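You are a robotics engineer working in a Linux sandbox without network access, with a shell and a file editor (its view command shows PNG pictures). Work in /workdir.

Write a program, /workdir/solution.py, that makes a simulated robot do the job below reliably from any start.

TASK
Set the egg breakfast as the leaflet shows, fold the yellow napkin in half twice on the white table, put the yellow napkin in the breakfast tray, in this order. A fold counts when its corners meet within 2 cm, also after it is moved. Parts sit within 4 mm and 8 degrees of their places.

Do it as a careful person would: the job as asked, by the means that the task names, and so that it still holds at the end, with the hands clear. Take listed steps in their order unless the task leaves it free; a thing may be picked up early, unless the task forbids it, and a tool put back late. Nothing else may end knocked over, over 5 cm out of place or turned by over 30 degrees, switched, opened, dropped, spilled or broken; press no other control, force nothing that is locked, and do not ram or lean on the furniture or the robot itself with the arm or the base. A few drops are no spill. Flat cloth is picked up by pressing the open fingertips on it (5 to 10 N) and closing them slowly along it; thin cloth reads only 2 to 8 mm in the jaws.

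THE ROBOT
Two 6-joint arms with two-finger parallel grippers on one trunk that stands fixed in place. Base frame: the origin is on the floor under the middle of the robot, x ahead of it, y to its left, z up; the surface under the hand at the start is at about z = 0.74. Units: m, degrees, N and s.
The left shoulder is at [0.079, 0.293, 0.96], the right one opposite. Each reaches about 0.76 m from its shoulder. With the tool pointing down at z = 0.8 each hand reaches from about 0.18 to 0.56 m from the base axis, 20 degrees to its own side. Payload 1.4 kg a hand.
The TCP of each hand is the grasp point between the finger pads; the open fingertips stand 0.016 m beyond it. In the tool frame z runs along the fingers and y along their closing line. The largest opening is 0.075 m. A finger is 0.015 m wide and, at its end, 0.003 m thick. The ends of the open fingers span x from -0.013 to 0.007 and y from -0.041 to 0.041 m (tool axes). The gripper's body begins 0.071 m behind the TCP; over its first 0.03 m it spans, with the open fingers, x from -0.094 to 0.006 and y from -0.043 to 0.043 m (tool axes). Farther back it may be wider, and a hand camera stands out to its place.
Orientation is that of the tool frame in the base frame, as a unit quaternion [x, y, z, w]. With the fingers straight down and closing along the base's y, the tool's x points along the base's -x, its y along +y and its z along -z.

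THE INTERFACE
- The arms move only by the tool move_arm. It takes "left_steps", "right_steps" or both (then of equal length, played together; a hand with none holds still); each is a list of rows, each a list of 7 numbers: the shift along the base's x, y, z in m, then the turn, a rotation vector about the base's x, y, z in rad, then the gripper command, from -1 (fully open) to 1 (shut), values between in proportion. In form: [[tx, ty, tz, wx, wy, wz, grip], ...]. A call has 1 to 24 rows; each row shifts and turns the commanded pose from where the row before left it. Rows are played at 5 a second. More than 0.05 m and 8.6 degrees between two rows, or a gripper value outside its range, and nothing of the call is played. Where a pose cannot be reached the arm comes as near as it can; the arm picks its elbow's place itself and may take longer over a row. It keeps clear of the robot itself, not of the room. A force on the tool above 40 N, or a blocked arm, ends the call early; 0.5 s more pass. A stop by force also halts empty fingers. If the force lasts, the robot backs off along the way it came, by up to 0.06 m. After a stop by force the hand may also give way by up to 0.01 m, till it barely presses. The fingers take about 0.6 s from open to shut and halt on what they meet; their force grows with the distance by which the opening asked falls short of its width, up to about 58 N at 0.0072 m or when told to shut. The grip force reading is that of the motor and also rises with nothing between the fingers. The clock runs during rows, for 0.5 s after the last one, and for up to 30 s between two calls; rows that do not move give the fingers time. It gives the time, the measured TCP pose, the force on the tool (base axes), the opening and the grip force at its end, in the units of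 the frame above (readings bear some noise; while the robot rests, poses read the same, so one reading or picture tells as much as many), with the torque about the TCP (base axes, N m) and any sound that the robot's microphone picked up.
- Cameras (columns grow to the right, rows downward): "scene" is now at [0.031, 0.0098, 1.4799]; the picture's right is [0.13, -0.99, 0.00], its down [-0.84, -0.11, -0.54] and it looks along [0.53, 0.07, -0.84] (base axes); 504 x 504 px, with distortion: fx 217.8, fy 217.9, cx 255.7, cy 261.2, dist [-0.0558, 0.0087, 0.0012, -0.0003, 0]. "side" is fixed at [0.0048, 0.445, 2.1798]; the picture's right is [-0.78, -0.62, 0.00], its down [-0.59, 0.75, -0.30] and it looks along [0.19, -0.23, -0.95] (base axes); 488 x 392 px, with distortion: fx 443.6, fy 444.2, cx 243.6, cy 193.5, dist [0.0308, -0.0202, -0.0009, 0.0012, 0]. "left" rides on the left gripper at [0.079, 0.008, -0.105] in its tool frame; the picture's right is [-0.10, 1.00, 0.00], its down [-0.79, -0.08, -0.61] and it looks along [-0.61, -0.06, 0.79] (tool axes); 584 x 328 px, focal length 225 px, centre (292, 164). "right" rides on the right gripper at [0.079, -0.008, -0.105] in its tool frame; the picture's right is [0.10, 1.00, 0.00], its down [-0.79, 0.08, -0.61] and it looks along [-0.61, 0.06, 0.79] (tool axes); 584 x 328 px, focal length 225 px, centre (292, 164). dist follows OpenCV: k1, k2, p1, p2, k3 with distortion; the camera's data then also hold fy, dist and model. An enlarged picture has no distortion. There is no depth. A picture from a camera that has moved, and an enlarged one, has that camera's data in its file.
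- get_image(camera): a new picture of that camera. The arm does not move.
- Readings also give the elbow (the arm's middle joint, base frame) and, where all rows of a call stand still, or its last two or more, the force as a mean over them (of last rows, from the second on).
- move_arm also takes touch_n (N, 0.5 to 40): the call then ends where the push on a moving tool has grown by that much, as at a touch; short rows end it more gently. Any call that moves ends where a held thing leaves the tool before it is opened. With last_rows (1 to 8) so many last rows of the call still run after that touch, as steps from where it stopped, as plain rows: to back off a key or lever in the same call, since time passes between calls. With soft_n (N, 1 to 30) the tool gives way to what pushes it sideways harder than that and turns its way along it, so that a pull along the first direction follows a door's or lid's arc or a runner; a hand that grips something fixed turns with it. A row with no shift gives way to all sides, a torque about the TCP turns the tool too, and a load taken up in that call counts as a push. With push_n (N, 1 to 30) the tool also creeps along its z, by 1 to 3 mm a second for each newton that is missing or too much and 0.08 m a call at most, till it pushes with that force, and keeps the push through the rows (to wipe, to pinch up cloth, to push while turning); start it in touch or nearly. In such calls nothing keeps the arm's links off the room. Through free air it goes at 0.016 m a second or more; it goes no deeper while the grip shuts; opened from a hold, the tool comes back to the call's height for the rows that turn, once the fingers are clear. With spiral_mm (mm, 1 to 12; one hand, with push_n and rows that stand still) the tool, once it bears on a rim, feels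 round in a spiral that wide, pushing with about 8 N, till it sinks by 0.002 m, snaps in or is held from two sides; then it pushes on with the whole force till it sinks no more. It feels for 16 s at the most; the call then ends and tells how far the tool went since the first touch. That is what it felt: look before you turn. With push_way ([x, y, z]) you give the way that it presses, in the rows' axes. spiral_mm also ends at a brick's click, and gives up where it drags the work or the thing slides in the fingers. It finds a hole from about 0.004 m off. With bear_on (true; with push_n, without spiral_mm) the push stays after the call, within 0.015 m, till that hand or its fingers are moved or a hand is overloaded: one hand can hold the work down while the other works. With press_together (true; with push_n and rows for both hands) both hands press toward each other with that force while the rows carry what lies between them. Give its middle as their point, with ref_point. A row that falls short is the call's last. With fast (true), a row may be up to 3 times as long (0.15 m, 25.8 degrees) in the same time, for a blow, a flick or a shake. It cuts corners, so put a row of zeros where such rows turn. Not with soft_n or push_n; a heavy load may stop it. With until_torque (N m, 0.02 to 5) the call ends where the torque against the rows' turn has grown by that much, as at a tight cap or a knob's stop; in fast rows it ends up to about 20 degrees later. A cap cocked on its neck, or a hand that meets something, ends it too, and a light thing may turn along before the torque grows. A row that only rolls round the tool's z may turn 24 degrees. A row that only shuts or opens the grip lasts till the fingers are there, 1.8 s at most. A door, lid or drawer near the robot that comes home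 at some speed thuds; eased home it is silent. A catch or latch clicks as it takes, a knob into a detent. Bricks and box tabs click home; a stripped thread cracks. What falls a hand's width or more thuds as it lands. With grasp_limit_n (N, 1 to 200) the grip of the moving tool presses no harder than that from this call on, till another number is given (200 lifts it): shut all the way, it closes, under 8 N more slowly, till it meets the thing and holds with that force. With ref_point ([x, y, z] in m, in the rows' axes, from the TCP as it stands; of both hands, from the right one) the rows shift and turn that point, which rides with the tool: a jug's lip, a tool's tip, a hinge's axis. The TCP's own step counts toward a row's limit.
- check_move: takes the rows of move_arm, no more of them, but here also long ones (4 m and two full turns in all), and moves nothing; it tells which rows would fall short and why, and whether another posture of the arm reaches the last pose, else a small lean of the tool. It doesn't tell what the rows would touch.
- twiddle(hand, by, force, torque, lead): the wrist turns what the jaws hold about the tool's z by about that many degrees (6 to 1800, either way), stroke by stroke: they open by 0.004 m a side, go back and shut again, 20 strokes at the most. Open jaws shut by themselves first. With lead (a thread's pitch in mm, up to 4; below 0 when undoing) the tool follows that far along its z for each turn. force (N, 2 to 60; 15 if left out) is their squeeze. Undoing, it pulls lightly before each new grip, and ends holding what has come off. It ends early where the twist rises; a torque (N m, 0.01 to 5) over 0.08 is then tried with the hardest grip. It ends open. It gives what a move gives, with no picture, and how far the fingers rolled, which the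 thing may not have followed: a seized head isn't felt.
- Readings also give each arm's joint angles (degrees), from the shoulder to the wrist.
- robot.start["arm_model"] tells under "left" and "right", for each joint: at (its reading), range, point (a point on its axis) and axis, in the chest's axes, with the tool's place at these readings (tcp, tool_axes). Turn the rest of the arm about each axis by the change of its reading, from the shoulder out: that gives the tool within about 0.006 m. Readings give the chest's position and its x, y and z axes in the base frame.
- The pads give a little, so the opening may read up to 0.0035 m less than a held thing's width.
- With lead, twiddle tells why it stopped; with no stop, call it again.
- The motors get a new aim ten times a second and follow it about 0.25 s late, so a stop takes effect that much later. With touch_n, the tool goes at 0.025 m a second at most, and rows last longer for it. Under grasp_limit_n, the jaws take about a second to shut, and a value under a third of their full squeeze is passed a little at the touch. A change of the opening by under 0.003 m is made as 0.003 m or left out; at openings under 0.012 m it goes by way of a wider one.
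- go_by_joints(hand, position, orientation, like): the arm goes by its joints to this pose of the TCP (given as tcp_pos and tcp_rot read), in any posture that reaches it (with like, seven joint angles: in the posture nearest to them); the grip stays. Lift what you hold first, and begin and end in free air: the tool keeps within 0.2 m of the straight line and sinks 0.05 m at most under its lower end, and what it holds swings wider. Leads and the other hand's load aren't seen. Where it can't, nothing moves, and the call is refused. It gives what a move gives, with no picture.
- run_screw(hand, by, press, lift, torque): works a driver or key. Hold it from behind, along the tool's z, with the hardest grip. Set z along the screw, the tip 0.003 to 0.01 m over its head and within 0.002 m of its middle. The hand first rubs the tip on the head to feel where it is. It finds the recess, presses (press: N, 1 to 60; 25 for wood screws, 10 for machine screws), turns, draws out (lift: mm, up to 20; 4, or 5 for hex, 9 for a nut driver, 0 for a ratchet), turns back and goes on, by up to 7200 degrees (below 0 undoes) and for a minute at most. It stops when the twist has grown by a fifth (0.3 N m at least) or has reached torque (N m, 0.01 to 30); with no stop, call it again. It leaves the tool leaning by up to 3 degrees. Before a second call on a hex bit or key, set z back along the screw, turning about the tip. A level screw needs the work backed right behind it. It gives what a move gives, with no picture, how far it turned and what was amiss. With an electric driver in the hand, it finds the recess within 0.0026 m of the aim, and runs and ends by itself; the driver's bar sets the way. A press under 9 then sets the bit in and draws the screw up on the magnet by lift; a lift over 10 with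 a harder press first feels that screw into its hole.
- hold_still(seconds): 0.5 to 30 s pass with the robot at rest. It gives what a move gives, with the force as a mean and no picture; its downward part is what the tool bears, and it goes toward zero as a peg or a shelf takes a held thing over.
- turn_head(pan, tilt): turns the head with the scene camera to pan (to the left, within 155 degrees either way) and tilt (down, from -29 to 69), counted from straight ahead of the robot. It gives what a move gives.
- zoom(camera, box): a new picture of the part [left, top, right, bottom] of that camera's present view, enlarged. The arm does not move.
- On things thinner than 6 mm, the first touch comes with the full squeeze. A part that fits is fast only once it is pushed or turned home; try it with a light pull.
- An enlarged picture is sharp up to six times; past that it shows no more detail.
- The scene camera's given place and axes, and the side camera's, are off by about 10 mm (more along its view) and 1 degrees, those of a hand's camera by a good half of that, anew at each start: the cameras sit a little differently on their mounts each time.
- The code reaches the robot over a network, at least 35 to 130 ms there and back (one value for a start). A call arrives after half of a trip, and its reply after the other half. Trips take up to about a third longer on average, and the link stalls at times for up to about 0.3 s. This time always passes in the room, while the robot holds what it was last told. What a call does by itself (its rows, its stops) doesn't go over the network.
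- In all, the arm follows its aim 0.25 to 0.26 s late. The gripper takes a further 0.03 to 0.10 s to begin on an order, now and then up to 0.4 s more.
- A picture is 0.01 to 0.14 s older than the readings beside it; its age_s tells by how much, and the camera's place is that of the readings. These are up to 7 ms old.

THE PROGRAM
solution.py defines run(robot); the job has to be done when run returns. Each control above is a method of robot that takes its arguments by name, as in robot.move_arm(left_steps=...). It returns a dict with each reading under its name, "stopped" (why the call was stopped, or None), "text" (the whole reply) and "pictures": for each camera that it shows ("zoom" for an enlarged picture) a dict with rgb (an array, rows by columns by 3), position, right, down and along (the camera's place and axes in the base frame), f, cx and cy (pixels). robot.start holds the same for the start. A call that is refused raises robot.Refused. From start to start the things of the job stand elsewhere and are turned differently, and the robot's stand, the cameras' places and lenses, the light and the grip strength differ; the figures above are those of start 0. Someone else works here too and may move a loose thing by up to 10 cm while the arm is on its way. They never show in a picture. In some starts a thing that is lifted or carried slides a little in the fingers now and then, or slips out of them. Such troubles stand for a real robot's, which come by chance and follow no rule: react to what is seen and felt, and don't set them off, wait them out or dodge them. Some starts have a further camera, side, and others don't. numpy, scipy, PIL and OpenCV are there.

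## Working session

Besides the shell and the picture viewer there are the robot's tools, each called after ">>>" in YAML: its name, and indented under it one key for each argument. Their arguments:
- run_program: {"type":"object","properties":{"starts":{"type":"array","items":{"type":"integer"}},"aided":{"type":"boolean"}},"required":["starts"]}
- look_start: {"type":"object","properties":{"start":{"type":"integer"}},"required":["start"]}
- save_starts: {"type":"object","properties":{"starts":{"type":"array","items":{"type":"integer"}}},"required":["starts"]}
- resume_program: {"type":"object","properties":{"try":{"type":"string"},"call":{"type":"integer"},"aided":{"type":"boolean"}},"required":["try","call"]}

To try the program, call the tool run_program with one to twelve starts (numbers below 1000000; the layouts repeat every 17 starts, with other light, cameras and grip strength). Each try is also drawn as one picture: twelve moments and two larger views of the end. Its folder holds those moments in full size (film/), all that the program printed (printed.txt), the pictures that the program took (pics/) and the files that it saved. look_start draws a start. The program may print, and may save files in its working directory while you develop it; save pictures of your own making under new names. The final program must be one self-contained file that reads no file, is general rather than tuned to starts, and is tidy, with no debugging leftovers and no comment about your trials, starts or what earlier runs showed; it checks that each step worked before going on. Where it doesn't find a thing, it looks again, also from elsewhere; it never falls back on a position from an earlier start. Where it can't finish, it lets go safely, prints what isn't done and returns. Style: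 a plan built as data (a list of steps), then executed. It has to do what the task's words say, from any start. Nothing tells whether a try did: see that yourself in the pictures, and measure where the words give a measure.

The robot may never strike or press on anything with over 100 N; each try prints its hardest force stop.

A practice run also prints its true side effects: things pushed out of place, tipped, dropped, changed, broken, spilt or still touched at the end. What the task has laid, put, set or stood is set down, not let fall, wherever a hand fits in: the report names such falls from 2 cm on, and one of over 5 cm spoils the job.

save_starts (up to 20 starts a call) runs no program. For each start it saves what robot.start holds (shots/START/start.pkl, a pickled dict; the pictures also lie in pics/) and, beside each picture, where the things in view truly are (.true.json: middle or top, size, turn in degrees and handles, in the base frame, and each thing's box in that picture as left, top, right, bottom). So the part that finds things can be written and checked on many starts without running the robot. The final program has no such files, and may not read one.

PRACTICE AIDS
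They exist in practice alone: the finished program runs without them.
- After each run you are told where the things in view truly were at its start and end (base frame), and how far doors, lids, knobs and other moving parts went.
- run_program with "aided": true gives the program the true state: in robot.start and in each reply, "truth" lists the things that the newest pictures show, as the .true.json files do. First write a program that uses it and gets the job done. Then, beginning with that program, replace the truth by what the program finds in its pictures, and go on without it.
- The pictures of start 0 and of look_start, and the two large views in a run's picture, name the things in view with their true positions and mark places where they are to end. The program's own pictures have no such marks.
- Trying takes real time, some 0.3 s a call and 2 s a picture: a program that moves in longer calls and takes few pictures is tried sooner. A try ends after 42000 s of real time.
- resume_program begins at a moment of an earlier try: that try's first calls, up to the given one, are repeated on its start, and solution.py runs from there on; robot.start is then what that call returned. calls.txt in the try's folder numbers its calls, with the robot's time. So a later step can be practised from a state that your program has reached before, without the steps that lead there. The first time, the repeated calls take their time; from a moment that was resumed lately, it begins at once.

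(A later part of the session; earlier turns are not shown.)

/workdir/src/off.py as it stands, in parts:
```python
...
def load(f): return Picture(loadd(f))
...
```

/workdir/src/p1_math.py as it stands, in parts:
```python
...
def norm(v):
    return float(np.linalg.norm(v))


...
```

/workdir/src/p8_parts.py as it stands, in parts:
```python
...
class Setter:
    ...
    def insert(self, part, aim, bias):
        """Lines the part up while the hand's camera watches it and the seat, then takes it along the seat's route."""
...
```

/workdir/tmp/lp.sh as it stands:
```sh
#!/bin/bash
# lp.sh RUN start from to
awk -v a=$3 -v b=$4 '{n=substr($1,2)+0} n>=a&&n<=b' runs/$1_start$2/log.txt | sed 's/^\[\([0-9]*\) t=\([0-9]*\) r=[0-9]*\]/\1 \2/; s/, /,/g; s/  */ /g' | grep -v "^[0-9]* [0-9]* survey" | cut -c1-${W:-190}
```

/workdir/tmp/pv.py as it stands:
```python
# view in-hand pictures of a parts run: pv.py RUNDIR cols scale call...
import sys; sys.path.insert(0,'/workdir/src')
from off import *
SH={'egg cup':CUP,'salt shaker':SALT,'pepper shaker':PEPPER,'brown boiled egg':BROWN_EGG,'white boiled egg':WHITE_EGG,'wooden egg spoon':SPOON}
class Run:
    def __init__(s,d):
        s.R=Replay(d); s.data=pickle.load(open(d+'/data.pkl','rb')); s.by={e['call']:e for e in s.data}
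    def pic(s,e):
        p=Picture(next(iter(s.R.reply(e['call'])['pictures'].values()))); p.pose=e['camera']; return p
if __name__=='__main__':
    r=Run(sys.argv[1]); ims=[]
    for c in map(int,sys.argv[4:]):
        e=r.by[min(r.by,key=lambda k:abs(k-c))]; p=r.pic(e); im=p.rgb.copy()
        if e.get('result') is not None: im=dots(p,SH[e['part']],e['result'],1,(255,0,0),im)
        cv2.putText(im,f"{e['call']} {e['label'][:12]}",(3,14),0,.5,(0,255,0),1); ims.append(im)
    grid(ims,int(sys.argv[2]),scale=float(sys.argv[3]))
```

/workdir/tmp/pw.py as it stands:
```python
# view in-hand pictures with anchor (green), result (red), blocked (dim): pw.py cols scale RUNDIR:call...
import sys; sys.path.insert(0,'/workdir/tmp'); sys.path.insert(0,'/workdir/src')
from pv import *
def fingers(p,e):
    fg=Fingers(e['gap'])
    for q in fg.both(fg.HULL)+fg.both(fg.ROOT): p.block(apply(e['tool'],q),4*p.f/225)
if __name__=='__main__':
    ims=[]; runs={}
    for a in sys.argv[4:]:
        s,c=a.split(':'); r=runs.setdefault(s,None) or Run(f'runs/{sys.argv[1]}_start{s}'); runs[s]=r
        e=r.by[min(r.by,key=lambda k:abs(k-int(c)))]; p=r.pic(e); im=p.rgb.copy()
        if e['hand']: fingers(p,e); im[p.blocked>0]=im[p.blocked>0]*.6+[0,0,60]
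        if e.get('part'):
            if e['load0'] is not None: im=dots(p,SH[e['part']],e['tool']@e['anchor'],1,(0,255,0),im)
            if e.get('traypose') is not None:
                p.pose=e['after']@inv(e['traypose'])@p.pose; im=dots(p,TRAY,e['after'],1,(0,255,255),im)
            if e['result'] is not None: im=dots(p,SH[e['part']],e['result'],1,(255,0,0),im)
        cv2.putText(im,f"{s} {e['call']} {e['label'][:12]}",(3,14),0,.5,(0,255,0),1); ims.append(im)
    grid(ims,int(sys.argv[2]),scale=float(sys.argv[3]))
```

View /workdir/tmp/m.png

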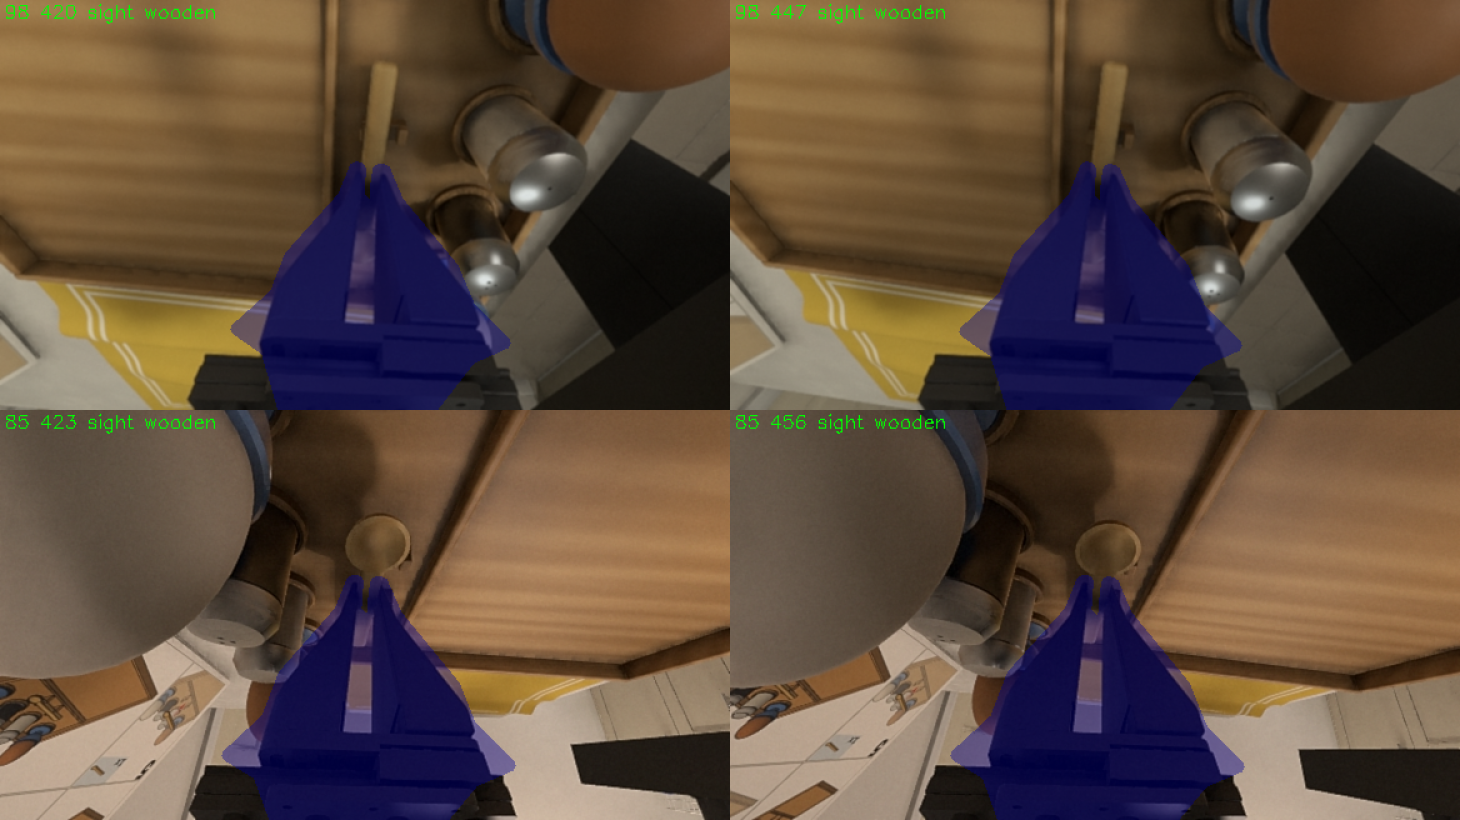

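```bash
cd /workdir && W=170 tmp/lp.sh 026 98 114 142; echo; W=170 tmp/lp.sh 026 93 323 350; echo; W=170 tmp/lp.sh 026 87 225 250; echo; W=170 tmp/lp.sh 026 85 111 140; echo; grep -n "survey\|TROUBLE\|RESULT" runs/026_start91/log.txt | cut -c1-170 | tail -14
```

```text
114 185 check [0.64] T0.69 err[1.3,0.8,1.0] tilt 1/0 
114 185 RESULT pepper shaker True [-2.3,0.4,0.7] 0 -112 tray [0.408,-0.109]
114 185 == brown boiled egg
118 193 inspect [0.04,0.04,0.05,0.04,0.05,0.05] err[76.1,-57.0,4.1] tilt 0/153 
118 193 TROUBLE the brown boiled egg is not where it was seen ([-392.9,-36.1,-33.7],153,40)
118 193 == brown boiled egg
125 213 inspect [0.95,0.4,0.96,0.33,0.96,0.47] err[0.7,6.5,1.6] tilt 75/78 
127 216 follow [0.92] err[-0.2,5.5,1.3] tilt 75/78 tool[-3.4,-0.7,21.4]
129 218 follow [0.93] err[-0.3,5.5,1.9] tilt 75/78 tool[2.0,-0.7,9.6]
130 220 picked gap 41.8 tilt 41 q [-32,48,106,24,-41,-70] place q [11,-5,155,9,31,-53] 
133 225 sight [0.83] T0.86 err[-0.5,0.5,-0.3] tilt 1/19 off[-2.8,3.1,23.0] 1d held[-1.5,0.2,7.6] true[-2.3,2.3,23.2]
136 227 sight [0.76,0.4] T0.86 err[-0.3,0.5,-0.8] tilt 1/19 off[-0.7,1.0,10.4] 1d held[-1.4,0.4,7.5] true[-0.4,0.2,11.3]
139 229 sight [0.0,0.42] T0.86 err[-1.1,1.1,-15.9] tilt 2/18 off[0.2,0.6,-13.6] 2d held[8.2,0.6,18.9] true[0.6,0.2,2.3] IN
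142 231 sight [0.36,0.41] T0.83 err[-0.8,0.9,-16.0] tilt 2/18 off[0.7,2.4,6.2] 2d held[8.4,0.4,19.3] true[0.7,2.2,22.2]

323 425 check [0.75] T0.67 err[3.4,-2.4,1.0] tilt 2/0 
323 425 RESULT pepper shaker True [-1.0,-0.6,0.7] 0 48 tray [0.471,-0.034]
323 425 == brown boiled egg
327 434 inspect [0.47,0.29,0.8,0.77,0.47,0.46] err[1.7,-2.2,-2.0] tilt 83/76 
332 446 follow [0.78] err[0.6,-4.4,-1.7] tilt 81/76 tool[-7.3,-7.0,62.1]
334 449 follow [0.81] err[1.3,-4.2,-0.2] tilt 80/76 tool[0.1,-0.7,19.3]
336 450 follow [0.84] err[1.3,-4.6,0.3] tilt 79/76 tool[1.9,-0.0,9.6]
337 453 picked gap 42.0 tilt 32 q [-25,68,58,61,30,51] place q [29,58,69,0,15,-8] 
341 462 sight [0.22,0.75] T0.64 err[-4.8,3.6,-0.9] tilt 2/20 off[0.2,-1.4,28.4] 2d held[-5.6,0.4,3.2] true[5.8,-5.4,29.2]
344 464 sight [0.83] T0.75 err[-3.9,2.3,-1.4] tilt 0/22 off[0.5,-1.2,13.9] 0d held[-5.1,0.6,3.4] true[4.5,-3.5,15.2]
347 467 sight [0.0,0.25] T0.73 err[-3.8,2.1,-17.2] tilt 1/21 off[-3.4,4.8,-9.0] 1d held[7.1,0.6,13.5] true[0.8,2.1,8.3] IN
350 468 sight [0.39,0.78] T0.66 err[-4.7,2.3,-1.2] tilt 2/22 off[-3.2,1.9,13.0] 2d held[-5.1,0.7,3.1] true[2.2,-0.8,14.2]

225 303 check [0.74] T0.71 err[-0.0,-3.2,0.3] tilt 1/0 
225 303 RESULT pepper shaker True [-0.6,-0.3,0.7] 0 36 tray [0.503,-0.158]
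225 303 == brown boiled egg
229 310 inspect [0.79,0.79,0.46,0.45,0.35,0.46] err[0.0,-1.0,0.2] tilt 0/0 
231 313 follow [0.74,0.72] err[0.3,-0.7,0.7] tilt 1/0 tool[0.0,1.7,21.3]
233 315 follow [0.74,0.74] err[0.1,-0.7,0.3] tilt 1/0 tool[2.8,-0.0,9.1]
235 316 follow [0.68,0.68] err[0.5,-0.3,1.0] tilt 1/0 tool[-3.1,-0.6,9.2]
237 317 follow [0.72,0.72] err[0.2,0.2,1.5] tilt 1/0 tool[0.4,0.9,11.1]
238 319 picked gap 41.2 tilt 41 q [-19,40,107,-7,6,-7] place q [19,61,60,20,13,-14] 
242 326 sight [0.22,0.87] T0.69 err[-0.3,1.9,-1.0] tilt 0/1 off[-1.2,0.5,13.3] 0d held[7.6,0.1,17.8] true[-1.0,-1.5,14.2]
245 327 sight [0.85] T0.70 err[-0.9,2.0,-1.3] tilt 0/2 off[-0.9,-0.8,9.9] 0d held[7.8,0.1,17.5] true[-0.1,-2.6,11.3]
248 329 sight [0.87] T0.69 err[-0.1,2.9,-1.4] tilt 0/2 off[0.9,2.3,-0.2] 0d held[7.5,0.1,17.7] true[1.1,-0.7,1.3] IN

111 172 check [0.72] T0.62 err[2.2,-1.8,1.0] tilt 1/0 
111 172 RESULT pepper shaker True [1.2,-0.1,0.7] 0 48 tray [0.455,-0.023]
111 172 == brown boiled egg
115 181 inspect [0.91,0.91,0.31,0.3,0.27,0.25] err[0.6,0.8,-1.4] tilt 1/0 
117 184 follow [0.91] err[-0.1,0.7,-1.0] tilt 1/0 tool[5.3,0.8,20.7]
119 186 follow [0.9] err[0.2,0.4,-1.0] tilt 1/0 tool[1.5,-0.0,10.3]
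120 188 picked gap 41.6 tilt 42 q [-10,33,123,-20,1,0] place q [33,64,54,19,0,2] 
124 196 sight [0.85] T0.62 err[-4.5,2.4,-2.4] tilt 0/1 off[-1.7,-1.2,17.8] 0d held[3.2,0.1,11.2] true[2.9,-3.6,20.2]
127 197 sight [0.63,0.65] T0.60 err[-4.3,2.5,-1.8] tilt 0/2 off[0.8,-1.0,7.4] 0d held[2.8,0.1,10.8] true[4.9,-3.4,9.3]
130 199 sight [0.0,0.64] T0.62 err[-3.6,2.6,-9.6] tilt 1/1 off[-1.3,1.6,-8.4] 1d held[7.8,-0.3,16.8] true[2.7,-1.6,1.3] IN
133 201 sight [0.51,0.66] T0.54 err[-6.3,4.7,-6.4] tilt 18/2 off[-7.6,6.6,11.3] 18d held[2.5,0.4,16.5] true[5.0,-4.3,16.2]
133 201 TROUBLE the right arm cannot reach there ([5.0,-4.3,16.2],2,-24)
138 215 == brown boiled egg

62:[151 t=235 r=1020] survey 2 ['S', 'S', 'S', (2, 0), (4, 0), (5, 0), (12, 0)]
71:[172 t=272 r=1147] RESULT pepper shaker True [1.0, -0.8, 0.7] 0 65 tray [0.459, -0.163]
86:[209 t=309 r=1332] TROUBLE the right arm cannot reach there ([2.0, 1.2, 20.2], 2, 46)
88:[217 t=324 r=1391] survey 2 ['S', 'S', 'S', 'S', (5, 0), (5, 0), (12, 0)]
98:[241 t=359 r=1534] TROUBLE the right arm cannot reach there ([2.0, -1.8, 13.2], 1, 40)
100:[250 t=376 r=1603] survey 2 ['S', 'S', 'S', 'S', (4, 0), (5, 0), (13, 0)]
109:[272 t=412 r=1728] RESULT brown boiled egg True [1.0, 0.2, 0.3] 9 42 tray [0.459, -0.163]
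121:[298 t=442 r=1836] TROUBLE the right arm cannot reach there ([2.0, -3.8, 18.2], 13, -124)
123:[307 t=458 r=1907] survey 2 ['S', 'S', 'S', 'S', 'S', (4, 0), (13, 0)]
135:[334 t=492 r=2030] TROUBLE the right arm cannot reach there ([1.0, -0.8, 22.2], 6, -132)
137:[342 t=506 r=2082] survey 2 ['S', 'S', 'S', 'S', 'S', (3, 89), (13, 0)]
140:[349 t=524 r=2123] TROUBLE the white boiled egg is not where it should be ([278.0, -168.8, -34.7], 41, -159)
142:[353 t=528 r=2142] survey 2 ['S', 'S', 'S', 'S', 'S', (3, 88), (13, 0)]
173:[441 t=607 r=2629] TROUBLE the white boiled egg does not go into its place ([3.5, 7.7, 5.3], 155, 43)
```

```bash
cd /workdir && python3 - <<'E'
import sys,glob; sys.path.insert(0,'tmp'); sys.path.insert(0,'src')
from pv import *
for d in sorted(glob.glob('runs/026_start*')):
    data=pickle.load(open(d+'/data.pkl','rb')); last=None; out=[]
    for e in data:
        t=e['truth'].get('egg cup tray')
        if t:
            c=np.array(t[0]['centre'][:2])
            if last is not None and norm(c-last)>0.004: out.append((e['call'],e['label'][:18],((c-last)*1e3).round().tolist()))
            last=c
    print(d,out)
E
W=170 tmp/lp.sh 026 91 342 375; grep -v "^\[" runs/026_start91/log.txt | head -3; ls runs/026_start91
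```

```text
runs/026_start100 []
runs/026_start101 []
runs/026_start85 []
runs/026_start87 []
runs/026_start88 []
runs/026_start89 []
runs/026_start91 []
runs/026_start93 []
runs/026_start94 []
runs/026_start95 []
runs/026_start98 []
runs/026_start99 []
345 518 inspect [0.41,0.24,0.3,0.47,0.45,0.43] err[3.3,1.8,-3.7] tilt 108/41 
349 524 follow [0.28,0.27] err[3.3,1.8,-3.7] tilt 108/41 tool[1.4,0.1,64.8]
349 524 TROUBLE the white boiled egg is not where it should be ([278.0,-168.8,-34.7],41,-159)
349 524 == white boiled egg
356 541 inspect [0.37,0.23,0.28,0.33,0.42,0.41] err[4.9,0.8,-9.6] tilt 88/41 
360 547 follow [0.33,0.33] err[2.5,0.9,-7.0] tilt 87/41 tool[15.1,3.8,66.3]
362 550 follow [0.5,0.22] err[3.1,2.1,-5.8] tilt 86/41 tool[-3.4,-1.5,20.2]
364 552 follow [0.58,0.52] err[2.7,1.4,-5.0] tilt 86/41 tool[1.6,-0.6,8.2]
365 554 picked gap 41.8 tilt 32 q [-35,35,115,0,13,-18] place q [-13,68,66,40,55,101] 
369 560 sight [0.38,0.83] T0.65 err[0.1,-6.3,6.2] tilt 6/164 off[1.1,-4.9,14.6] 6d held[-9.5,-0.4,12.8] true[4.0,0.2,8.3]
372 562 sight [0.82] T0.64 err[0.4,-4.1,15.1] tilt 1/164 off[5.1,-0.9,22.4] 1d held[-9.6,-0.4,12.8] true[5.0,3.2,7.3]
375 564 sight [0.82] T0.57 err[-0.9,-5.4,8.5] tilt 2/164 off[3.2,-2.2,15.8] 2d held[-9.4,-0.5,12.4] true[5.0,3.2,7.3]
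calls.txt
data.pkl
film
film.png
log.pkl
log.txt
pics
printed.txt
solution.py
```

```bash
cd /workdir && ls runs/026_start91/film; python3 - <<'E'
import sys,glob; sys.path.insert(0,'tmp'); sys.path.insert(0,'src')
from pv import *
data=pickle.load(open('runs/026_start91/data.pkl','rb'))
print(data[0]['truth'].get('egg cup tray'),data[-1]['truth'].get('egg cup tray'))
E
cat src/p6_find.py; sed -n 1,40p src/dev.py
```

```text
00_0s.png
01_38s.png
02_79s.png
03_108s.png
04_135s.png
05_169s.png
06_206s.png
07_261s.png
08_336s.png
09_419s.png
10_524s.png
11_620s.png
[{'name': 'egg cup tray', 'centre': [0.458, -0.41, 0.748], 'size': [0.138, 0.32, 0.016], 'yaw': -90.0, 'tilt': 0, 'foot_top_z': [0.74, 0.756]}] [{'name': 'egg cup tray', 'centre': [0.457, -0.41, 0.748], 'size': [0.138, 0.32, 0.016], 'yaw': -90.0, 'tilt': 0, 'foot_top_z': [0.74, 0.756]}]

# ---------------------------------------------------------------- finding things anywhere in a picture

def tray_guess(picture):
    """The pose, but for a half turn, of the patch of wood that is most like the tray."""
    cell = 4 * MM
    xs, ys = np.arange(0.1, 0.9, cell), np.arange(-0.7, 0.7, cell)
    pixels = picture.project(lattice(xs[:, None] * X + (TABLE + 0.01) * Z, ys[:, None] * Y)).reshape(len(xs), -1, 2)
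    wood = (is_wood(sample(picture.channels, pixels) - picture.white()) & picture.shows(pixels)).astype(np.float32)
    steps = np.arange(-60, 61)[:, None] * cell
    offsets, found = lattice(steps * X, steps * Y), []
    for turn in np.arange(0, np.pi, 4 * DEG):
        out = (np.abs(offsets @ rot(turn * Z))[:, :2] - TRAY.HALF).max(1).reshape(len(steps), -1)
        stencil = (out < 0) / (out < 0).sum() - (np.abs(out - 0.012) < 0.012) / (np.abs(out - 0.012) < 0.012).sum()
        _, score, _, (j, i) = cv2.minMaxLoc(cv2.filter2D(wood, -1, stencil, borderType=cv2.BORDER_CONSTANT))
        found.append((score, xs[i], ys[j], turn))
    score, x, y, turn = max(found)
    return pose([x, y, TABLE], rot(turn * Z)) if score > 0.4 else None


def colour_share(picture, white, shape, T, shifts=np.zeros((1, 3))):
    """How much of a shape's side has its colour, for each of some shifts."""
    pixels = picture.project(apply(T, shape.core(apply(inv(T), picture.eye))) + shifts[:, None])
    shown = picture.shows(pixels)
    return (shape.colour(sample(picture.channels, pixels) - white) & shown).sum(1) / np.maximum(shown.sum(1), 5)


def resting_doubt(shape, T, shift=3 * MM):
    """How far from a stance a thing may rest."""
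    return spread(shift, (np.array([0.8, 0.8, 4]) if T[2, 2] > 0.7 else 12) * DEG)


def scan(picture, white, shape, nearest):
    """Scored fits of a shape at its likeliest places on the table, from x = nearest on."""
    grain, tile = 3 * MM, 0.12
    steps = np.arange(-tile / 2, tile / 2, grain)[:, None]
    shifts = lattice(steps * X, steps * Y)
    busy = cv2.blur(np.minimum(any_edge(np.hypot(*picture.slopes(1))), 4), (21, 21))
    peaks = []
    for centre in lattice(np.arange(nearest + tile / 2, 0.8, tile)[:, None] * X, np.arange(-0.84, 0.5, tile)[:, None] * Y):
        centre = centre + (TABLE + 3 * MM) * Z
        pixels = picture.project(centre + shape.middle + shifts)[None]
        likely = picture.shows(pixels) & shape.colour(sample(picture.channels, pixels) - white)
        near = shifts[(likely & (sample(busy, pixels) > 0.08))[0]]
        for stance in shape.stances() if len(near) else ():
            T = shifted(stance, centre)
            share = colour_share(picture, white, shape, T, near)
            left = near[share > 0.6]
            if len(left):
                score = match(picture, shape, T, left, grain, 6) * share[share > 0.6]
                for _ in range(2):
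                    best = left[score.argmax()]
                    peaks.append((score.max() * (1 if T[2, 2] > 0.7 else 0.9), shifted(T, best)))
                    score[np.linalg.norm(left - best, axis=1) < 0.025] = 0
    found = []
    for score, T in sorted(peaks, key=lambda peak: -peak[0]):
        if len(found) < 6 and all(norm(apply(T, shape.middle) - apply(U, shape.middle)) > 0.025 for _, U in found):
            found.append((score, T))
    return [appraise(picture, white, shape, T, resting_doubt(shape, T)) for _, T in found]


def appraise(picture, white, shape, T, doubt):
    """Fits a shape near T, and scores the result by its outline and its colour."""
    fit = Fit(shape, [picture], T, doubt, 4 * MM, apply(T, shape.middle))
    outline = match(picture, shape, fit.pose, np.zeros((1, 3)), 1.5 * MM, 6)[0]
    fit.score = float(outline * colour_share(picture, white, shape, fit.pose)[0])
    return fit

# ---- development only
import pickle, time, traceback, base64, zlib
np.set_printoptions(precision=2,suppress=True,linewidth=220,legacy='1.25')
def strip(r):
    return {a:(b if a!='pictures' else {c:{x:y for x,y in d.items() if x!='rgb'} for c,d in b.items()}) for a,b in r.items() if a!='text'}
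class Recorder:
    def __init__(s,robot):
        s.robot=robot; s.start=robot.start; s.Refused=robot.Refused; s.log=[('start',{},strip(robot.start))]; s.truth={}; s.lines=[]; s.t=0; s.t0=time.time(); s.note(robot.start)
    def note(s,r):
        s.t=r.get('t',s.t)
        if 'truth' in r:
            s.seen=r['truth']
            for n in {t['name'] for t in r['truth']}: s.truth[n]=[t for t in r['truth'] if t['name']==n]
    def __getattr__(s,name):
        def call(**k):
            r=getattr(s.robot,name)(**k); s.log.append((name,k,dict(strip(r),text=r.get('text','')[:3000]))); s.note(r)
            odd=[l for l in r.get('text','').split('\n') if l.strip() and not l.startswith(('t:','left_','right_','chest','head','truth','picture','zoom','scene','stops so far')) and 'joints allow' not in l]
            if odd and name not in ('zoom','get_image'): s.say('!!',name,' | '.join(odd)[:160])
            return r
        return call
    def say(s,*a): s.lines.append(f'[{len(s.log)-1} t={s.t:.0f} r={time.time()-s.t0:.0f}] '+' '.join(map(str,a)))
def recorded(fn):
    def run(robot):
        rec=Recorder(robot)
        try: fn(rec)
        except Exception: print(traceback.format_exc()[-1500:])
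        finally: pickle.dump(rec.log,open('log.pkl','wb')); pickle.dump(rec.__dict__.get('data'),open('data.pkl','wb')); open('log.txt','w').write('\n'.join(rec.lines)+'\n')
    return run
def mm(v): return np.round(np.asarray(v)*1000,1)
def true_pose(t): return pose([t['centre'][0],t['centre'][1],TABLE],rot(t['yaw']*DEG*Z))
SIG={0: [0.46, -0.02], 1: [0.444, -0.028], 2: [0.522, -0.155], 3: [0.502, -0.083], 4: [0.393, -0.063], 5: [0.479, -0.115], 6: [0.467, -0.162], 7: [0.455, -0.119], 8: [0.491, -0.028], 9: [0.526, -0.123], 10: [0.525, -0.217], 11: [0.406, -0.057], 12: [0.461, -0.113], 13: [0.41, -0.108], 14: [0.477, -0.071], 15: [0.404, -0.137], 16: [0.495, -0.242]}
def layout(robot):
    c=np.array(robot.truth['breakfast tray'][0]['centre'][:2]); return min(SIG,key=lambda i:norm(c-SIG[i]))
```

View /workdir/runs/026_start91/film.png

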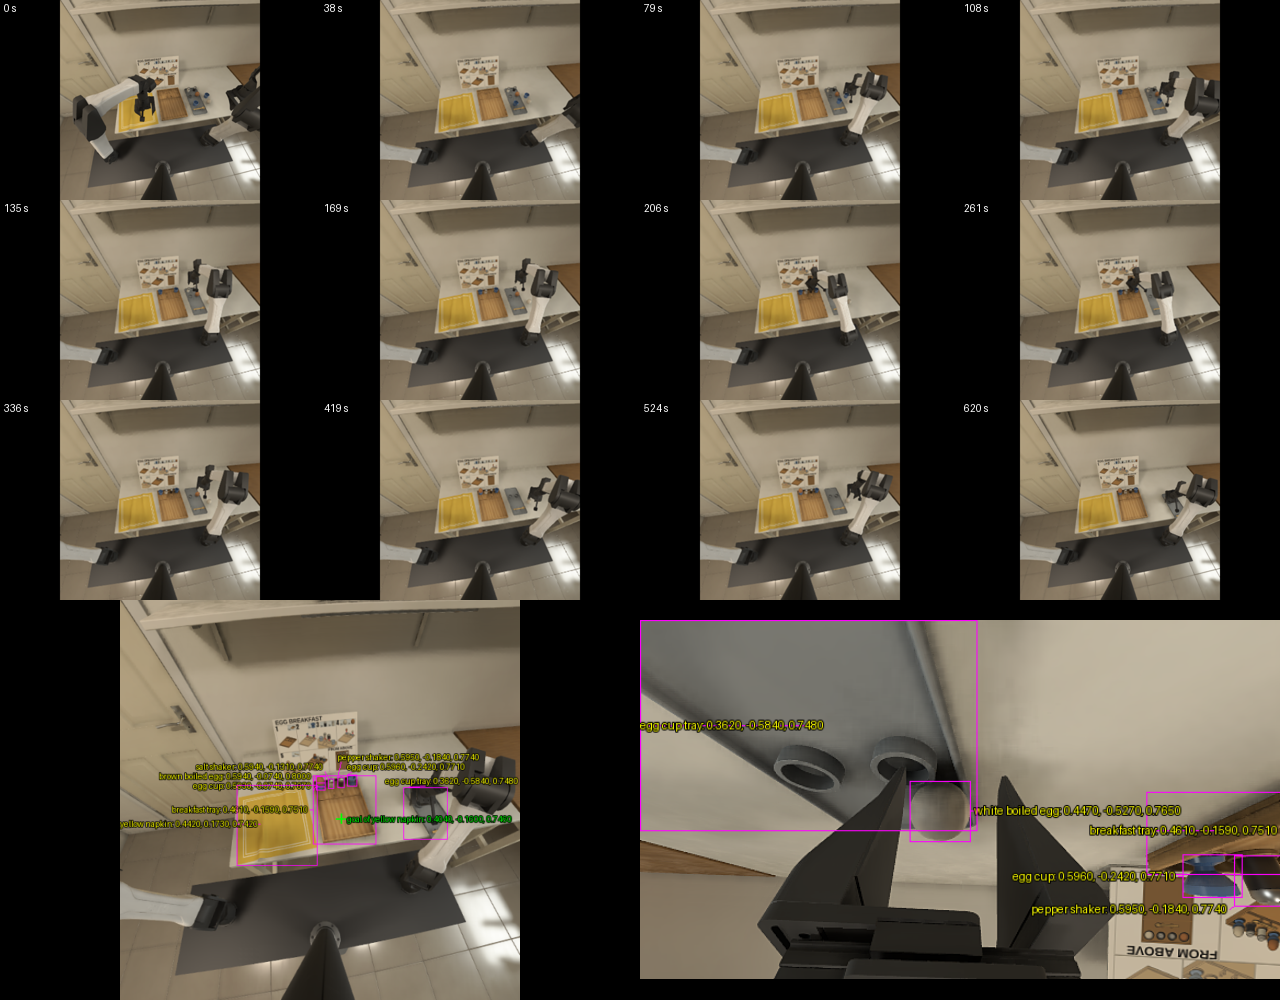

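```bash
cd /workdir && python3 - <<'E'
import sys,glob; sys.path.insert(0,'tmp'); sys.path.insert(0,'src')
from pv import *
log=pickle.load(open('runs/026_start91/log.pkl','rb'))
for i in range(438,len(log)):
    n,k,r=log[i]
    if n=='move_arm':
        rows=np.array(k['right_steps']); z=np.cumsum(rows[:,2])
        print(i,len(rows),r['right_tcp_pos'],r['right_wrist_force'],'dz min',z.min().round(3),'end',z[-1].round(3),[t['centre'] for t in r.get('truth',[]) if t['name']=='egg cup tray'])
    else: print(i,n,[t['centre'] for t in r.get('truth',[]) if t['name']=='egg cup tray'])
E
cat runs/026_start91/printed.txt | tail -20
```

```text
438 zoom [[0.457, -0.41, 0.748]]
439 5 [0.6026, -0.2464, 0.8257] [4.5, -4.3, 2.5] dz min 0.044 end 0.068 [[0.457, -0.41, 0.748]]
440 get_image [[0.457, -0.41, 0.748]]
441 zoom [[0.457, -0.41, 0.748]]
442 14 [0.505, -0.3732, 0.7874] [7.8, -3.0, -1.4] dz min -0.015 end -0.015 [[0.444, -0.431, 0.748]]
443 14 [0.4312, -0.5257, 0.7765] [-2.3, 2.8, 16.8] dz min -0.053 end -0.053 [[0.386, -0.589, 0.748]]
444 7 [0.4459, -0.5346, 0.7711] [-0.9, 4.6, 15.2] dz min -0.009 end -0.009 [[0.387, -0.589, 0.748]]
445 4 [0.4459, -0.5339, 0.7689] [-2.3, 1.4, 10.8] dz min 0.01 end 0.01 [[0.386, -0.593, 0.748]]
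446 9 [0.3932, -0.5162, 0.7836] [3.4, -1.4, -2.3] dz min 0.01 end 0.055 [[0.362, -0.584, 0.748]]
```

```bash
cd /workdir && python3 - <<'E'
import sys,glob; sys.path.insert(0,'tmp'); sys.path.insert(0,'src')
from pv import *
log=pickle.load(open('runs/026_start99/log.pkl','rb'))
for i in range(133,153):
    n,k,r=log[i]
    if n=='move_arm':
        rows=np.array(k['right_steps']); z=np.cumsum(rows[:,:3],0)
        print(i,len(rows),r['right_tcp_pos'],r['right_wrist_force'],(z[-1]*1e3).round(1),r['right_joint angles'],[l for l in r['text'].split('\n') if not l.startswith(('t:','left','right','chest','head','truth'))])
E
python3 tmp/pw.py 026 2 1.25 99:138 99:141 99:139 99:150; ls runs/026_start99/film
```

```text
133 19 [0.353, -0.2321, 0.8333] [-3.7, 2.0, -1.0] [-44.9  77.1  61.3] [-1.1, 14.9, 0.0, 126.4, 29.9, 74.9, 44.6] []
134 18 [0.3475, -0.1675, 0.8204] [-0.7, 0.2, 0.7] [ -8.6  66.5 -13.7] [-3.7, 47.2, 0.0, 107.5, 53.7, 40.2, 56.6] []
137 5 [0.3478, -0.1695, 0.8125] [-2.5, 1.9, 2.0] [ 2.5 -4.8 -6.5] [-4.8, 53.8, 0.0, 103.4, 58.7, 36.3, 50.7] []
140 7 [0.35, -0.1673, 0.8117] [-3.9, 0.5, 9.5] [ -2.2   2.  -21.4] [-4.5, 54.8, 0.0, 102.4, 59.7, 35.6, 51.6] []
143 4 [0.3494, -0.1662, 0.8307] [1.8, -1.7, -2.8] [ 3.4  2.  43.5] [-4.4, 51.4, 0.0, 103.3, 62.0, 35.4, 51.9] []
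146 4 [0.3525, -0.1682, 0.8156] [3.3, -1.6, -1.4] [  2.4  -1.5 -15.8] [-4.3, 51.4, 0.0, 104.3, 56.7, 37.5, 54.8] []
149 7 [0.3537, -0.1711, 0.8131] [-0.5, 0.2, 7.3] [ -1.5  -6.8 -24.3] [-5.4, 54.0, 0.0, 103.0, 58.4, 35.5, 52.8] []
152 5 [0.354, -0.1712, 0.8327] [3.3, -1.1, -2.6] [ 3.9  2.6 45.5] [-5.5, 50.4, 0.0, 104.1, 60.5, 35.2, 52.9] []
00_0s.png
01_37s.png
02_72s.png
03_95s.png
04_121s.png
05_152s.png
06_180s.png
07_224s.png
08_294s.png
09_374s.png
10_463s.png
11_547s.png
```

View /workdir/tmp/m.png

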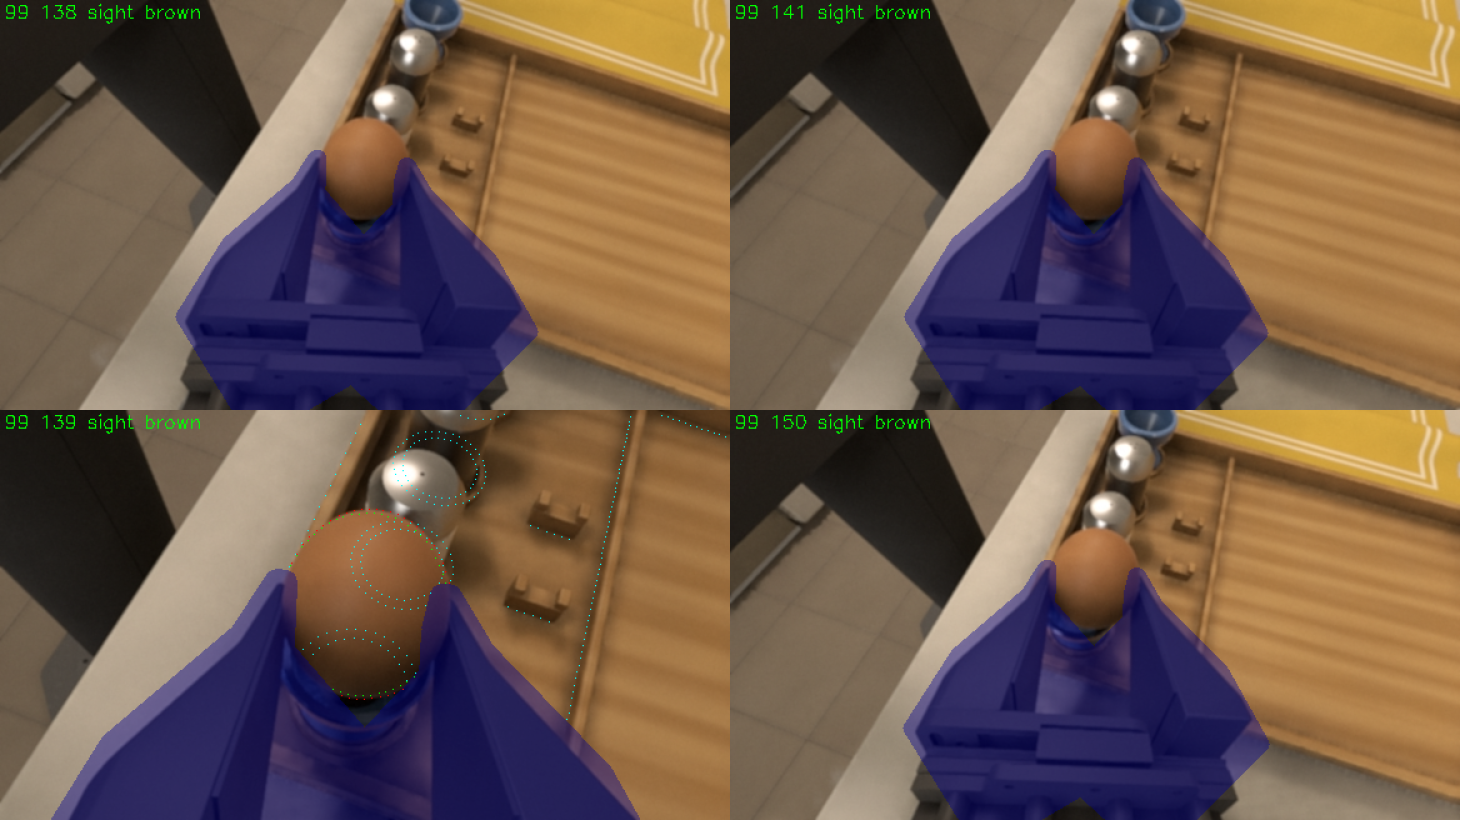

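```bash
cd /workdir && cat src/p1_math.py | sed -n 1,141p | grep -n "^def \|^[A-Z]" ; cat src/off.py | sed -n 1,78p; cat build.sh
```

```text
3:Everything is found by fitting the outlines of known shapes to camera pictures.  Poses are 4 x 4
13:MM = 1e-3
14:DEG = np.pi / 180
15:TABLE = 0.74
16:X, Y, Z = np.eye(3)
25:def unit(v):
30:def norm(v):
34:def first(entry):
38:def wrap(angle):
42:def heading(v):
46:def level(angle):
51:def between(a, b):
57:def rot(vector):
61:def rotvec(matrix):
65:def pose(position=(0, 0, 0), rotation=None):
73:def inv(T):
77:def apply(T, points):
81:def shifted(T, by):
85:def nudge(x, pivot):
91:def motion(T, pivot):
96:def blend(A, B, share):
100:def spread(shift, turn, frame=np.eye(3)):
106:def pointing(yaw, tilt=0.0, lean=0.0):
111:def segment(a, b, n):
117:def circle(centre, radius, n):
124:def backwards(edges):
128:def box(x0, x1, y0, y1, z0=TABLE, z1=TABLE):
132:def outside(points, low, high):
138:def lattice(first, second):
# offline helpers
import glob, json, pickle, sys, time
exec(''.join(open(f).read() for f in sorted(glob.glob('/workdir/src/p[0-9]*.py'))))
np.set_printoptions(precision=2,suppress=True,linewidth=220,legacy='1.25')
def loadd(f):
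    d=json.load(open(f.replace('.png','.json'))); d['rgb']=cv2.imread(f)[...,::-1].copy(); return d
def load(f): return Picture(loadd(f))
def draw(p,P,col=(255,0,255),k=1,im=None):
    im=cv2.resize(p.rgb,None,fx=k,fy=k,interpolation=cv2.INTER_CUBIC) if im is None else im
    P=P[p.depth(P)>0.01]
    for u in (p.project(P)+.5)*k-.5:
        if 0<=u[0]<im.shape[1]-2 and 0<=u[1]<im.shape[0]-2: x,y=int(u[0]+.5),int(u[1]+.5); im[y:y+2,x:x+2]=col
    return im
def overlay(p,shape,T,col=(255,0,255),k=1,im=None):
    return draw(p,apply(T,np.vstack([e for e,_ in shape.edges(apply(inv(T),p.eye),p.f)])[:,:3]),col,k,im)
def grid(ims,cols,f='tmp/m.png',scale=1):
    h=max(i.shape[0] for i in ims); w=max(i.shape[1] for i in ims); rows=-(-len(ims)//cols)
    M=np.zeros((rows*h,cols*w,3),np.uint8)
    for k,i in enumerate(ims): M[k//cols*h:k//cols*h+i.shape[0],k%cols*w:k%cols*w+i.shape[1]]=i
    cv2.imwrite(f,cv2.resize(M,None,fx=scale,fy=scale,interpolation=cv2.INTER_AREA)[...,::-1])
class Replay:
    """Plays back a run's replies."""
    class Refused(Exception): pass
    class End(BaseException): pass
    def __init__(s,d,strict=False):
        s.d=d; s.log=pickle.load(open(d+'/log.pkl','rb')); s.k=0; s.strict=strict
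        files=sorted(glob.glob(d+'/pics/*.png')); nums=sorted({int(f.split('/')[-1].split('_')[0]) for f in files})
        ks=[k for k,l in enumerate(s.log) if l[2].get('pictures')]
        s.num=dict(zip(ks,nums)) if len(ks)==len(nums) else dict(zip(ks[::-1],nums[::-1])); s.start=s.reply(0)
    def reply(s,k):
        r=dict(s.log[k][2]); r['pictures']={c:dict(v,rgb=cv2.imread(f'{s.d}/pics/{s.num[k]:03d}_{c}.png')[...,::-1].copy()) for c,v in r.get('pictures',{}).items()}
        return r
    def __getattr__(s,name):
        def call(**k):
            s.k+=1
            if s.k>=len(s.log) or s.log[s.k][0]!=name: raise Replay.End(f'replay ends at {s.k}: {name}')
            return s.reply(s.k)
        return call
def mkpic(o):
    c=o['cam']; p=Picture(dict(rgb=o['rgb'],position=c[:3,3],right=c[:3,0],down=c[:3,1],along=c[:3,2],f=o['f'],cx=o['c'][0]+.5,cy=o['c'][1]+.5)); p.blocked=o['blocked']; return p
def dots(p,shape,T,k,col=(0,255,255),im=None):
    im=cv2.resize(p.rgb,None,fx=k,fy=k,interpolation=cv2.INTER_CUBIC) if im is None else im
    P=apply(T,np.vstack([e for e,_ in shape.edges(apply(inv(T),p.eye),p.f)])[:,:3]); u=p.project(P); u=u[p.shows(u)&(p.depth(P)>.01)]
    for x,y in ((u+.5)*k-.5+.5).astype(int): im[y,x]=col
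    return im
def measure(p,T,edges,det,width=1.5):
    """measured offsets along normals, for shape fitting"""
    P=apply(T,edges[:,:3]); u=p.project(P); seen=p.shows(u)&(p.depth(P)>.02)
    E=Edges(p,T,edges,det,int(2.5*width+2))
    if not E.count: return None
    off=np.zeros(E.count)
    for _ in range(4):
        w=E.strength*np.exp(-.5*((E.offsets-off[:,None])/width)**2); tot=w.sum(1); off=w@E.offsets/(tot+1e-12)
    return seen,E.pixels+off[:,None]*E.normal,E.normal,E.share*tot/(tot+1)/(1+(off/width)**2)
def shapefit(views,model,th,sd,widths=(3,2,1.5,1.2,1.2),psd=(.02,.05)):
    """views: list of [pictures, T]; model(th,eye,ref)->list of (edges,detector) with a fixed count for given ref"""
    th=np.array(th,float); th0=th.copy(); sd=np.array(sd,float); n=len(th)
    for width in widths:
        N=np.diag(1/sd**2); g=(th0-th)/sd**2; keep=[]; ss=sw=0
        for v in views:
            pics,T=v[:2]; Js=[];rs=[];ws=[]; piv=T[:3,3]
            for p in pics:
                eye=apply(inv(T),p.eye); base=model(th,eye,th); pert=[model(th+1e-2*e,eye,th) for e in np.eye(n)]
                for k,(ed,det) in enumerate(base):
                    if len(ed)==0: continue
                    m=measure(p,T,ed,det,width)
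                    if m is None: continue
                    seen,u,nn,w=m; f=lambda P:((p.project(P[seen])-u)*nn).sum(1); P=apply(T,ed[:,:3]); r=f(P)
                    J=[(f(apply(nudge(1e-5*e,piv),P))-r)/1e-5 for e in np.eye(6)]+[(f(apply(T,q[k][0][:,:3]))-r)/1e-2 for q in pert]
                    Js.append(np.array(J).T); rs.append(r); ws.append(w)
            if not Js: continue
            J=np.vstack(Js); r=np.concatenate(rs); w=np.concatenate(ws)/.5**2; ss+=(w*r*r).sum(); sw+=w.sum()
            A=J.T@(J*w[:,None]); b=-J.T@(w*r); A[:6,:6]+=np.linalg.inv(v[2] if len(v)>2 else spread(*psd))
            Ai=np.linalg.inv(A[:6,:6]); N+=A[6:,6:]-A[6:,:6]@Ai@A[:6,6:]; g+=b[6:]-A[6:,:6]@Ai@b[:6]; keep.append((v,Ai,A[:6,6:],b[:6]))
        d=np.linalg.solve(N,g); th+=d
        for v,Ai,B,b in keep: v[1]=nudge(Ai@(b-B@d),v[1][:3,3])@v[1]
    print('rms px',round(np.sqrt(ss/sw),3),'\n th',th,'\n sd',np.sqrt(np.diag(np.linalg.inv(N))))
    return th
#!/bin/bash
cd /workdir
if [ -z "$1" ]; then cat src/p[0-9]*.py > solution.py; else cat src/p[0-9]*.py src/dev.py "$@" > solution.py; fi
python3 - <<'P'
import ast,collections
t=ast.parse(open('solution.py').read()); n=collections.Counter()
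for s in t.body:
    if isinstance(s,(ast.FunctionDef,ast.ClassDef)): n[s.name]+=1
    elif isinstance(s,ast.Assign):
        for x in s.targets:
            for y in ast.walk(x):
                if isinstance(y,ast.Name) and isinstance(y.ctx,ast.Store): n[y.id]+=1
print('duplicates:',[k for k,v in n.items() if v>1])
P
wc -l solution.py
```

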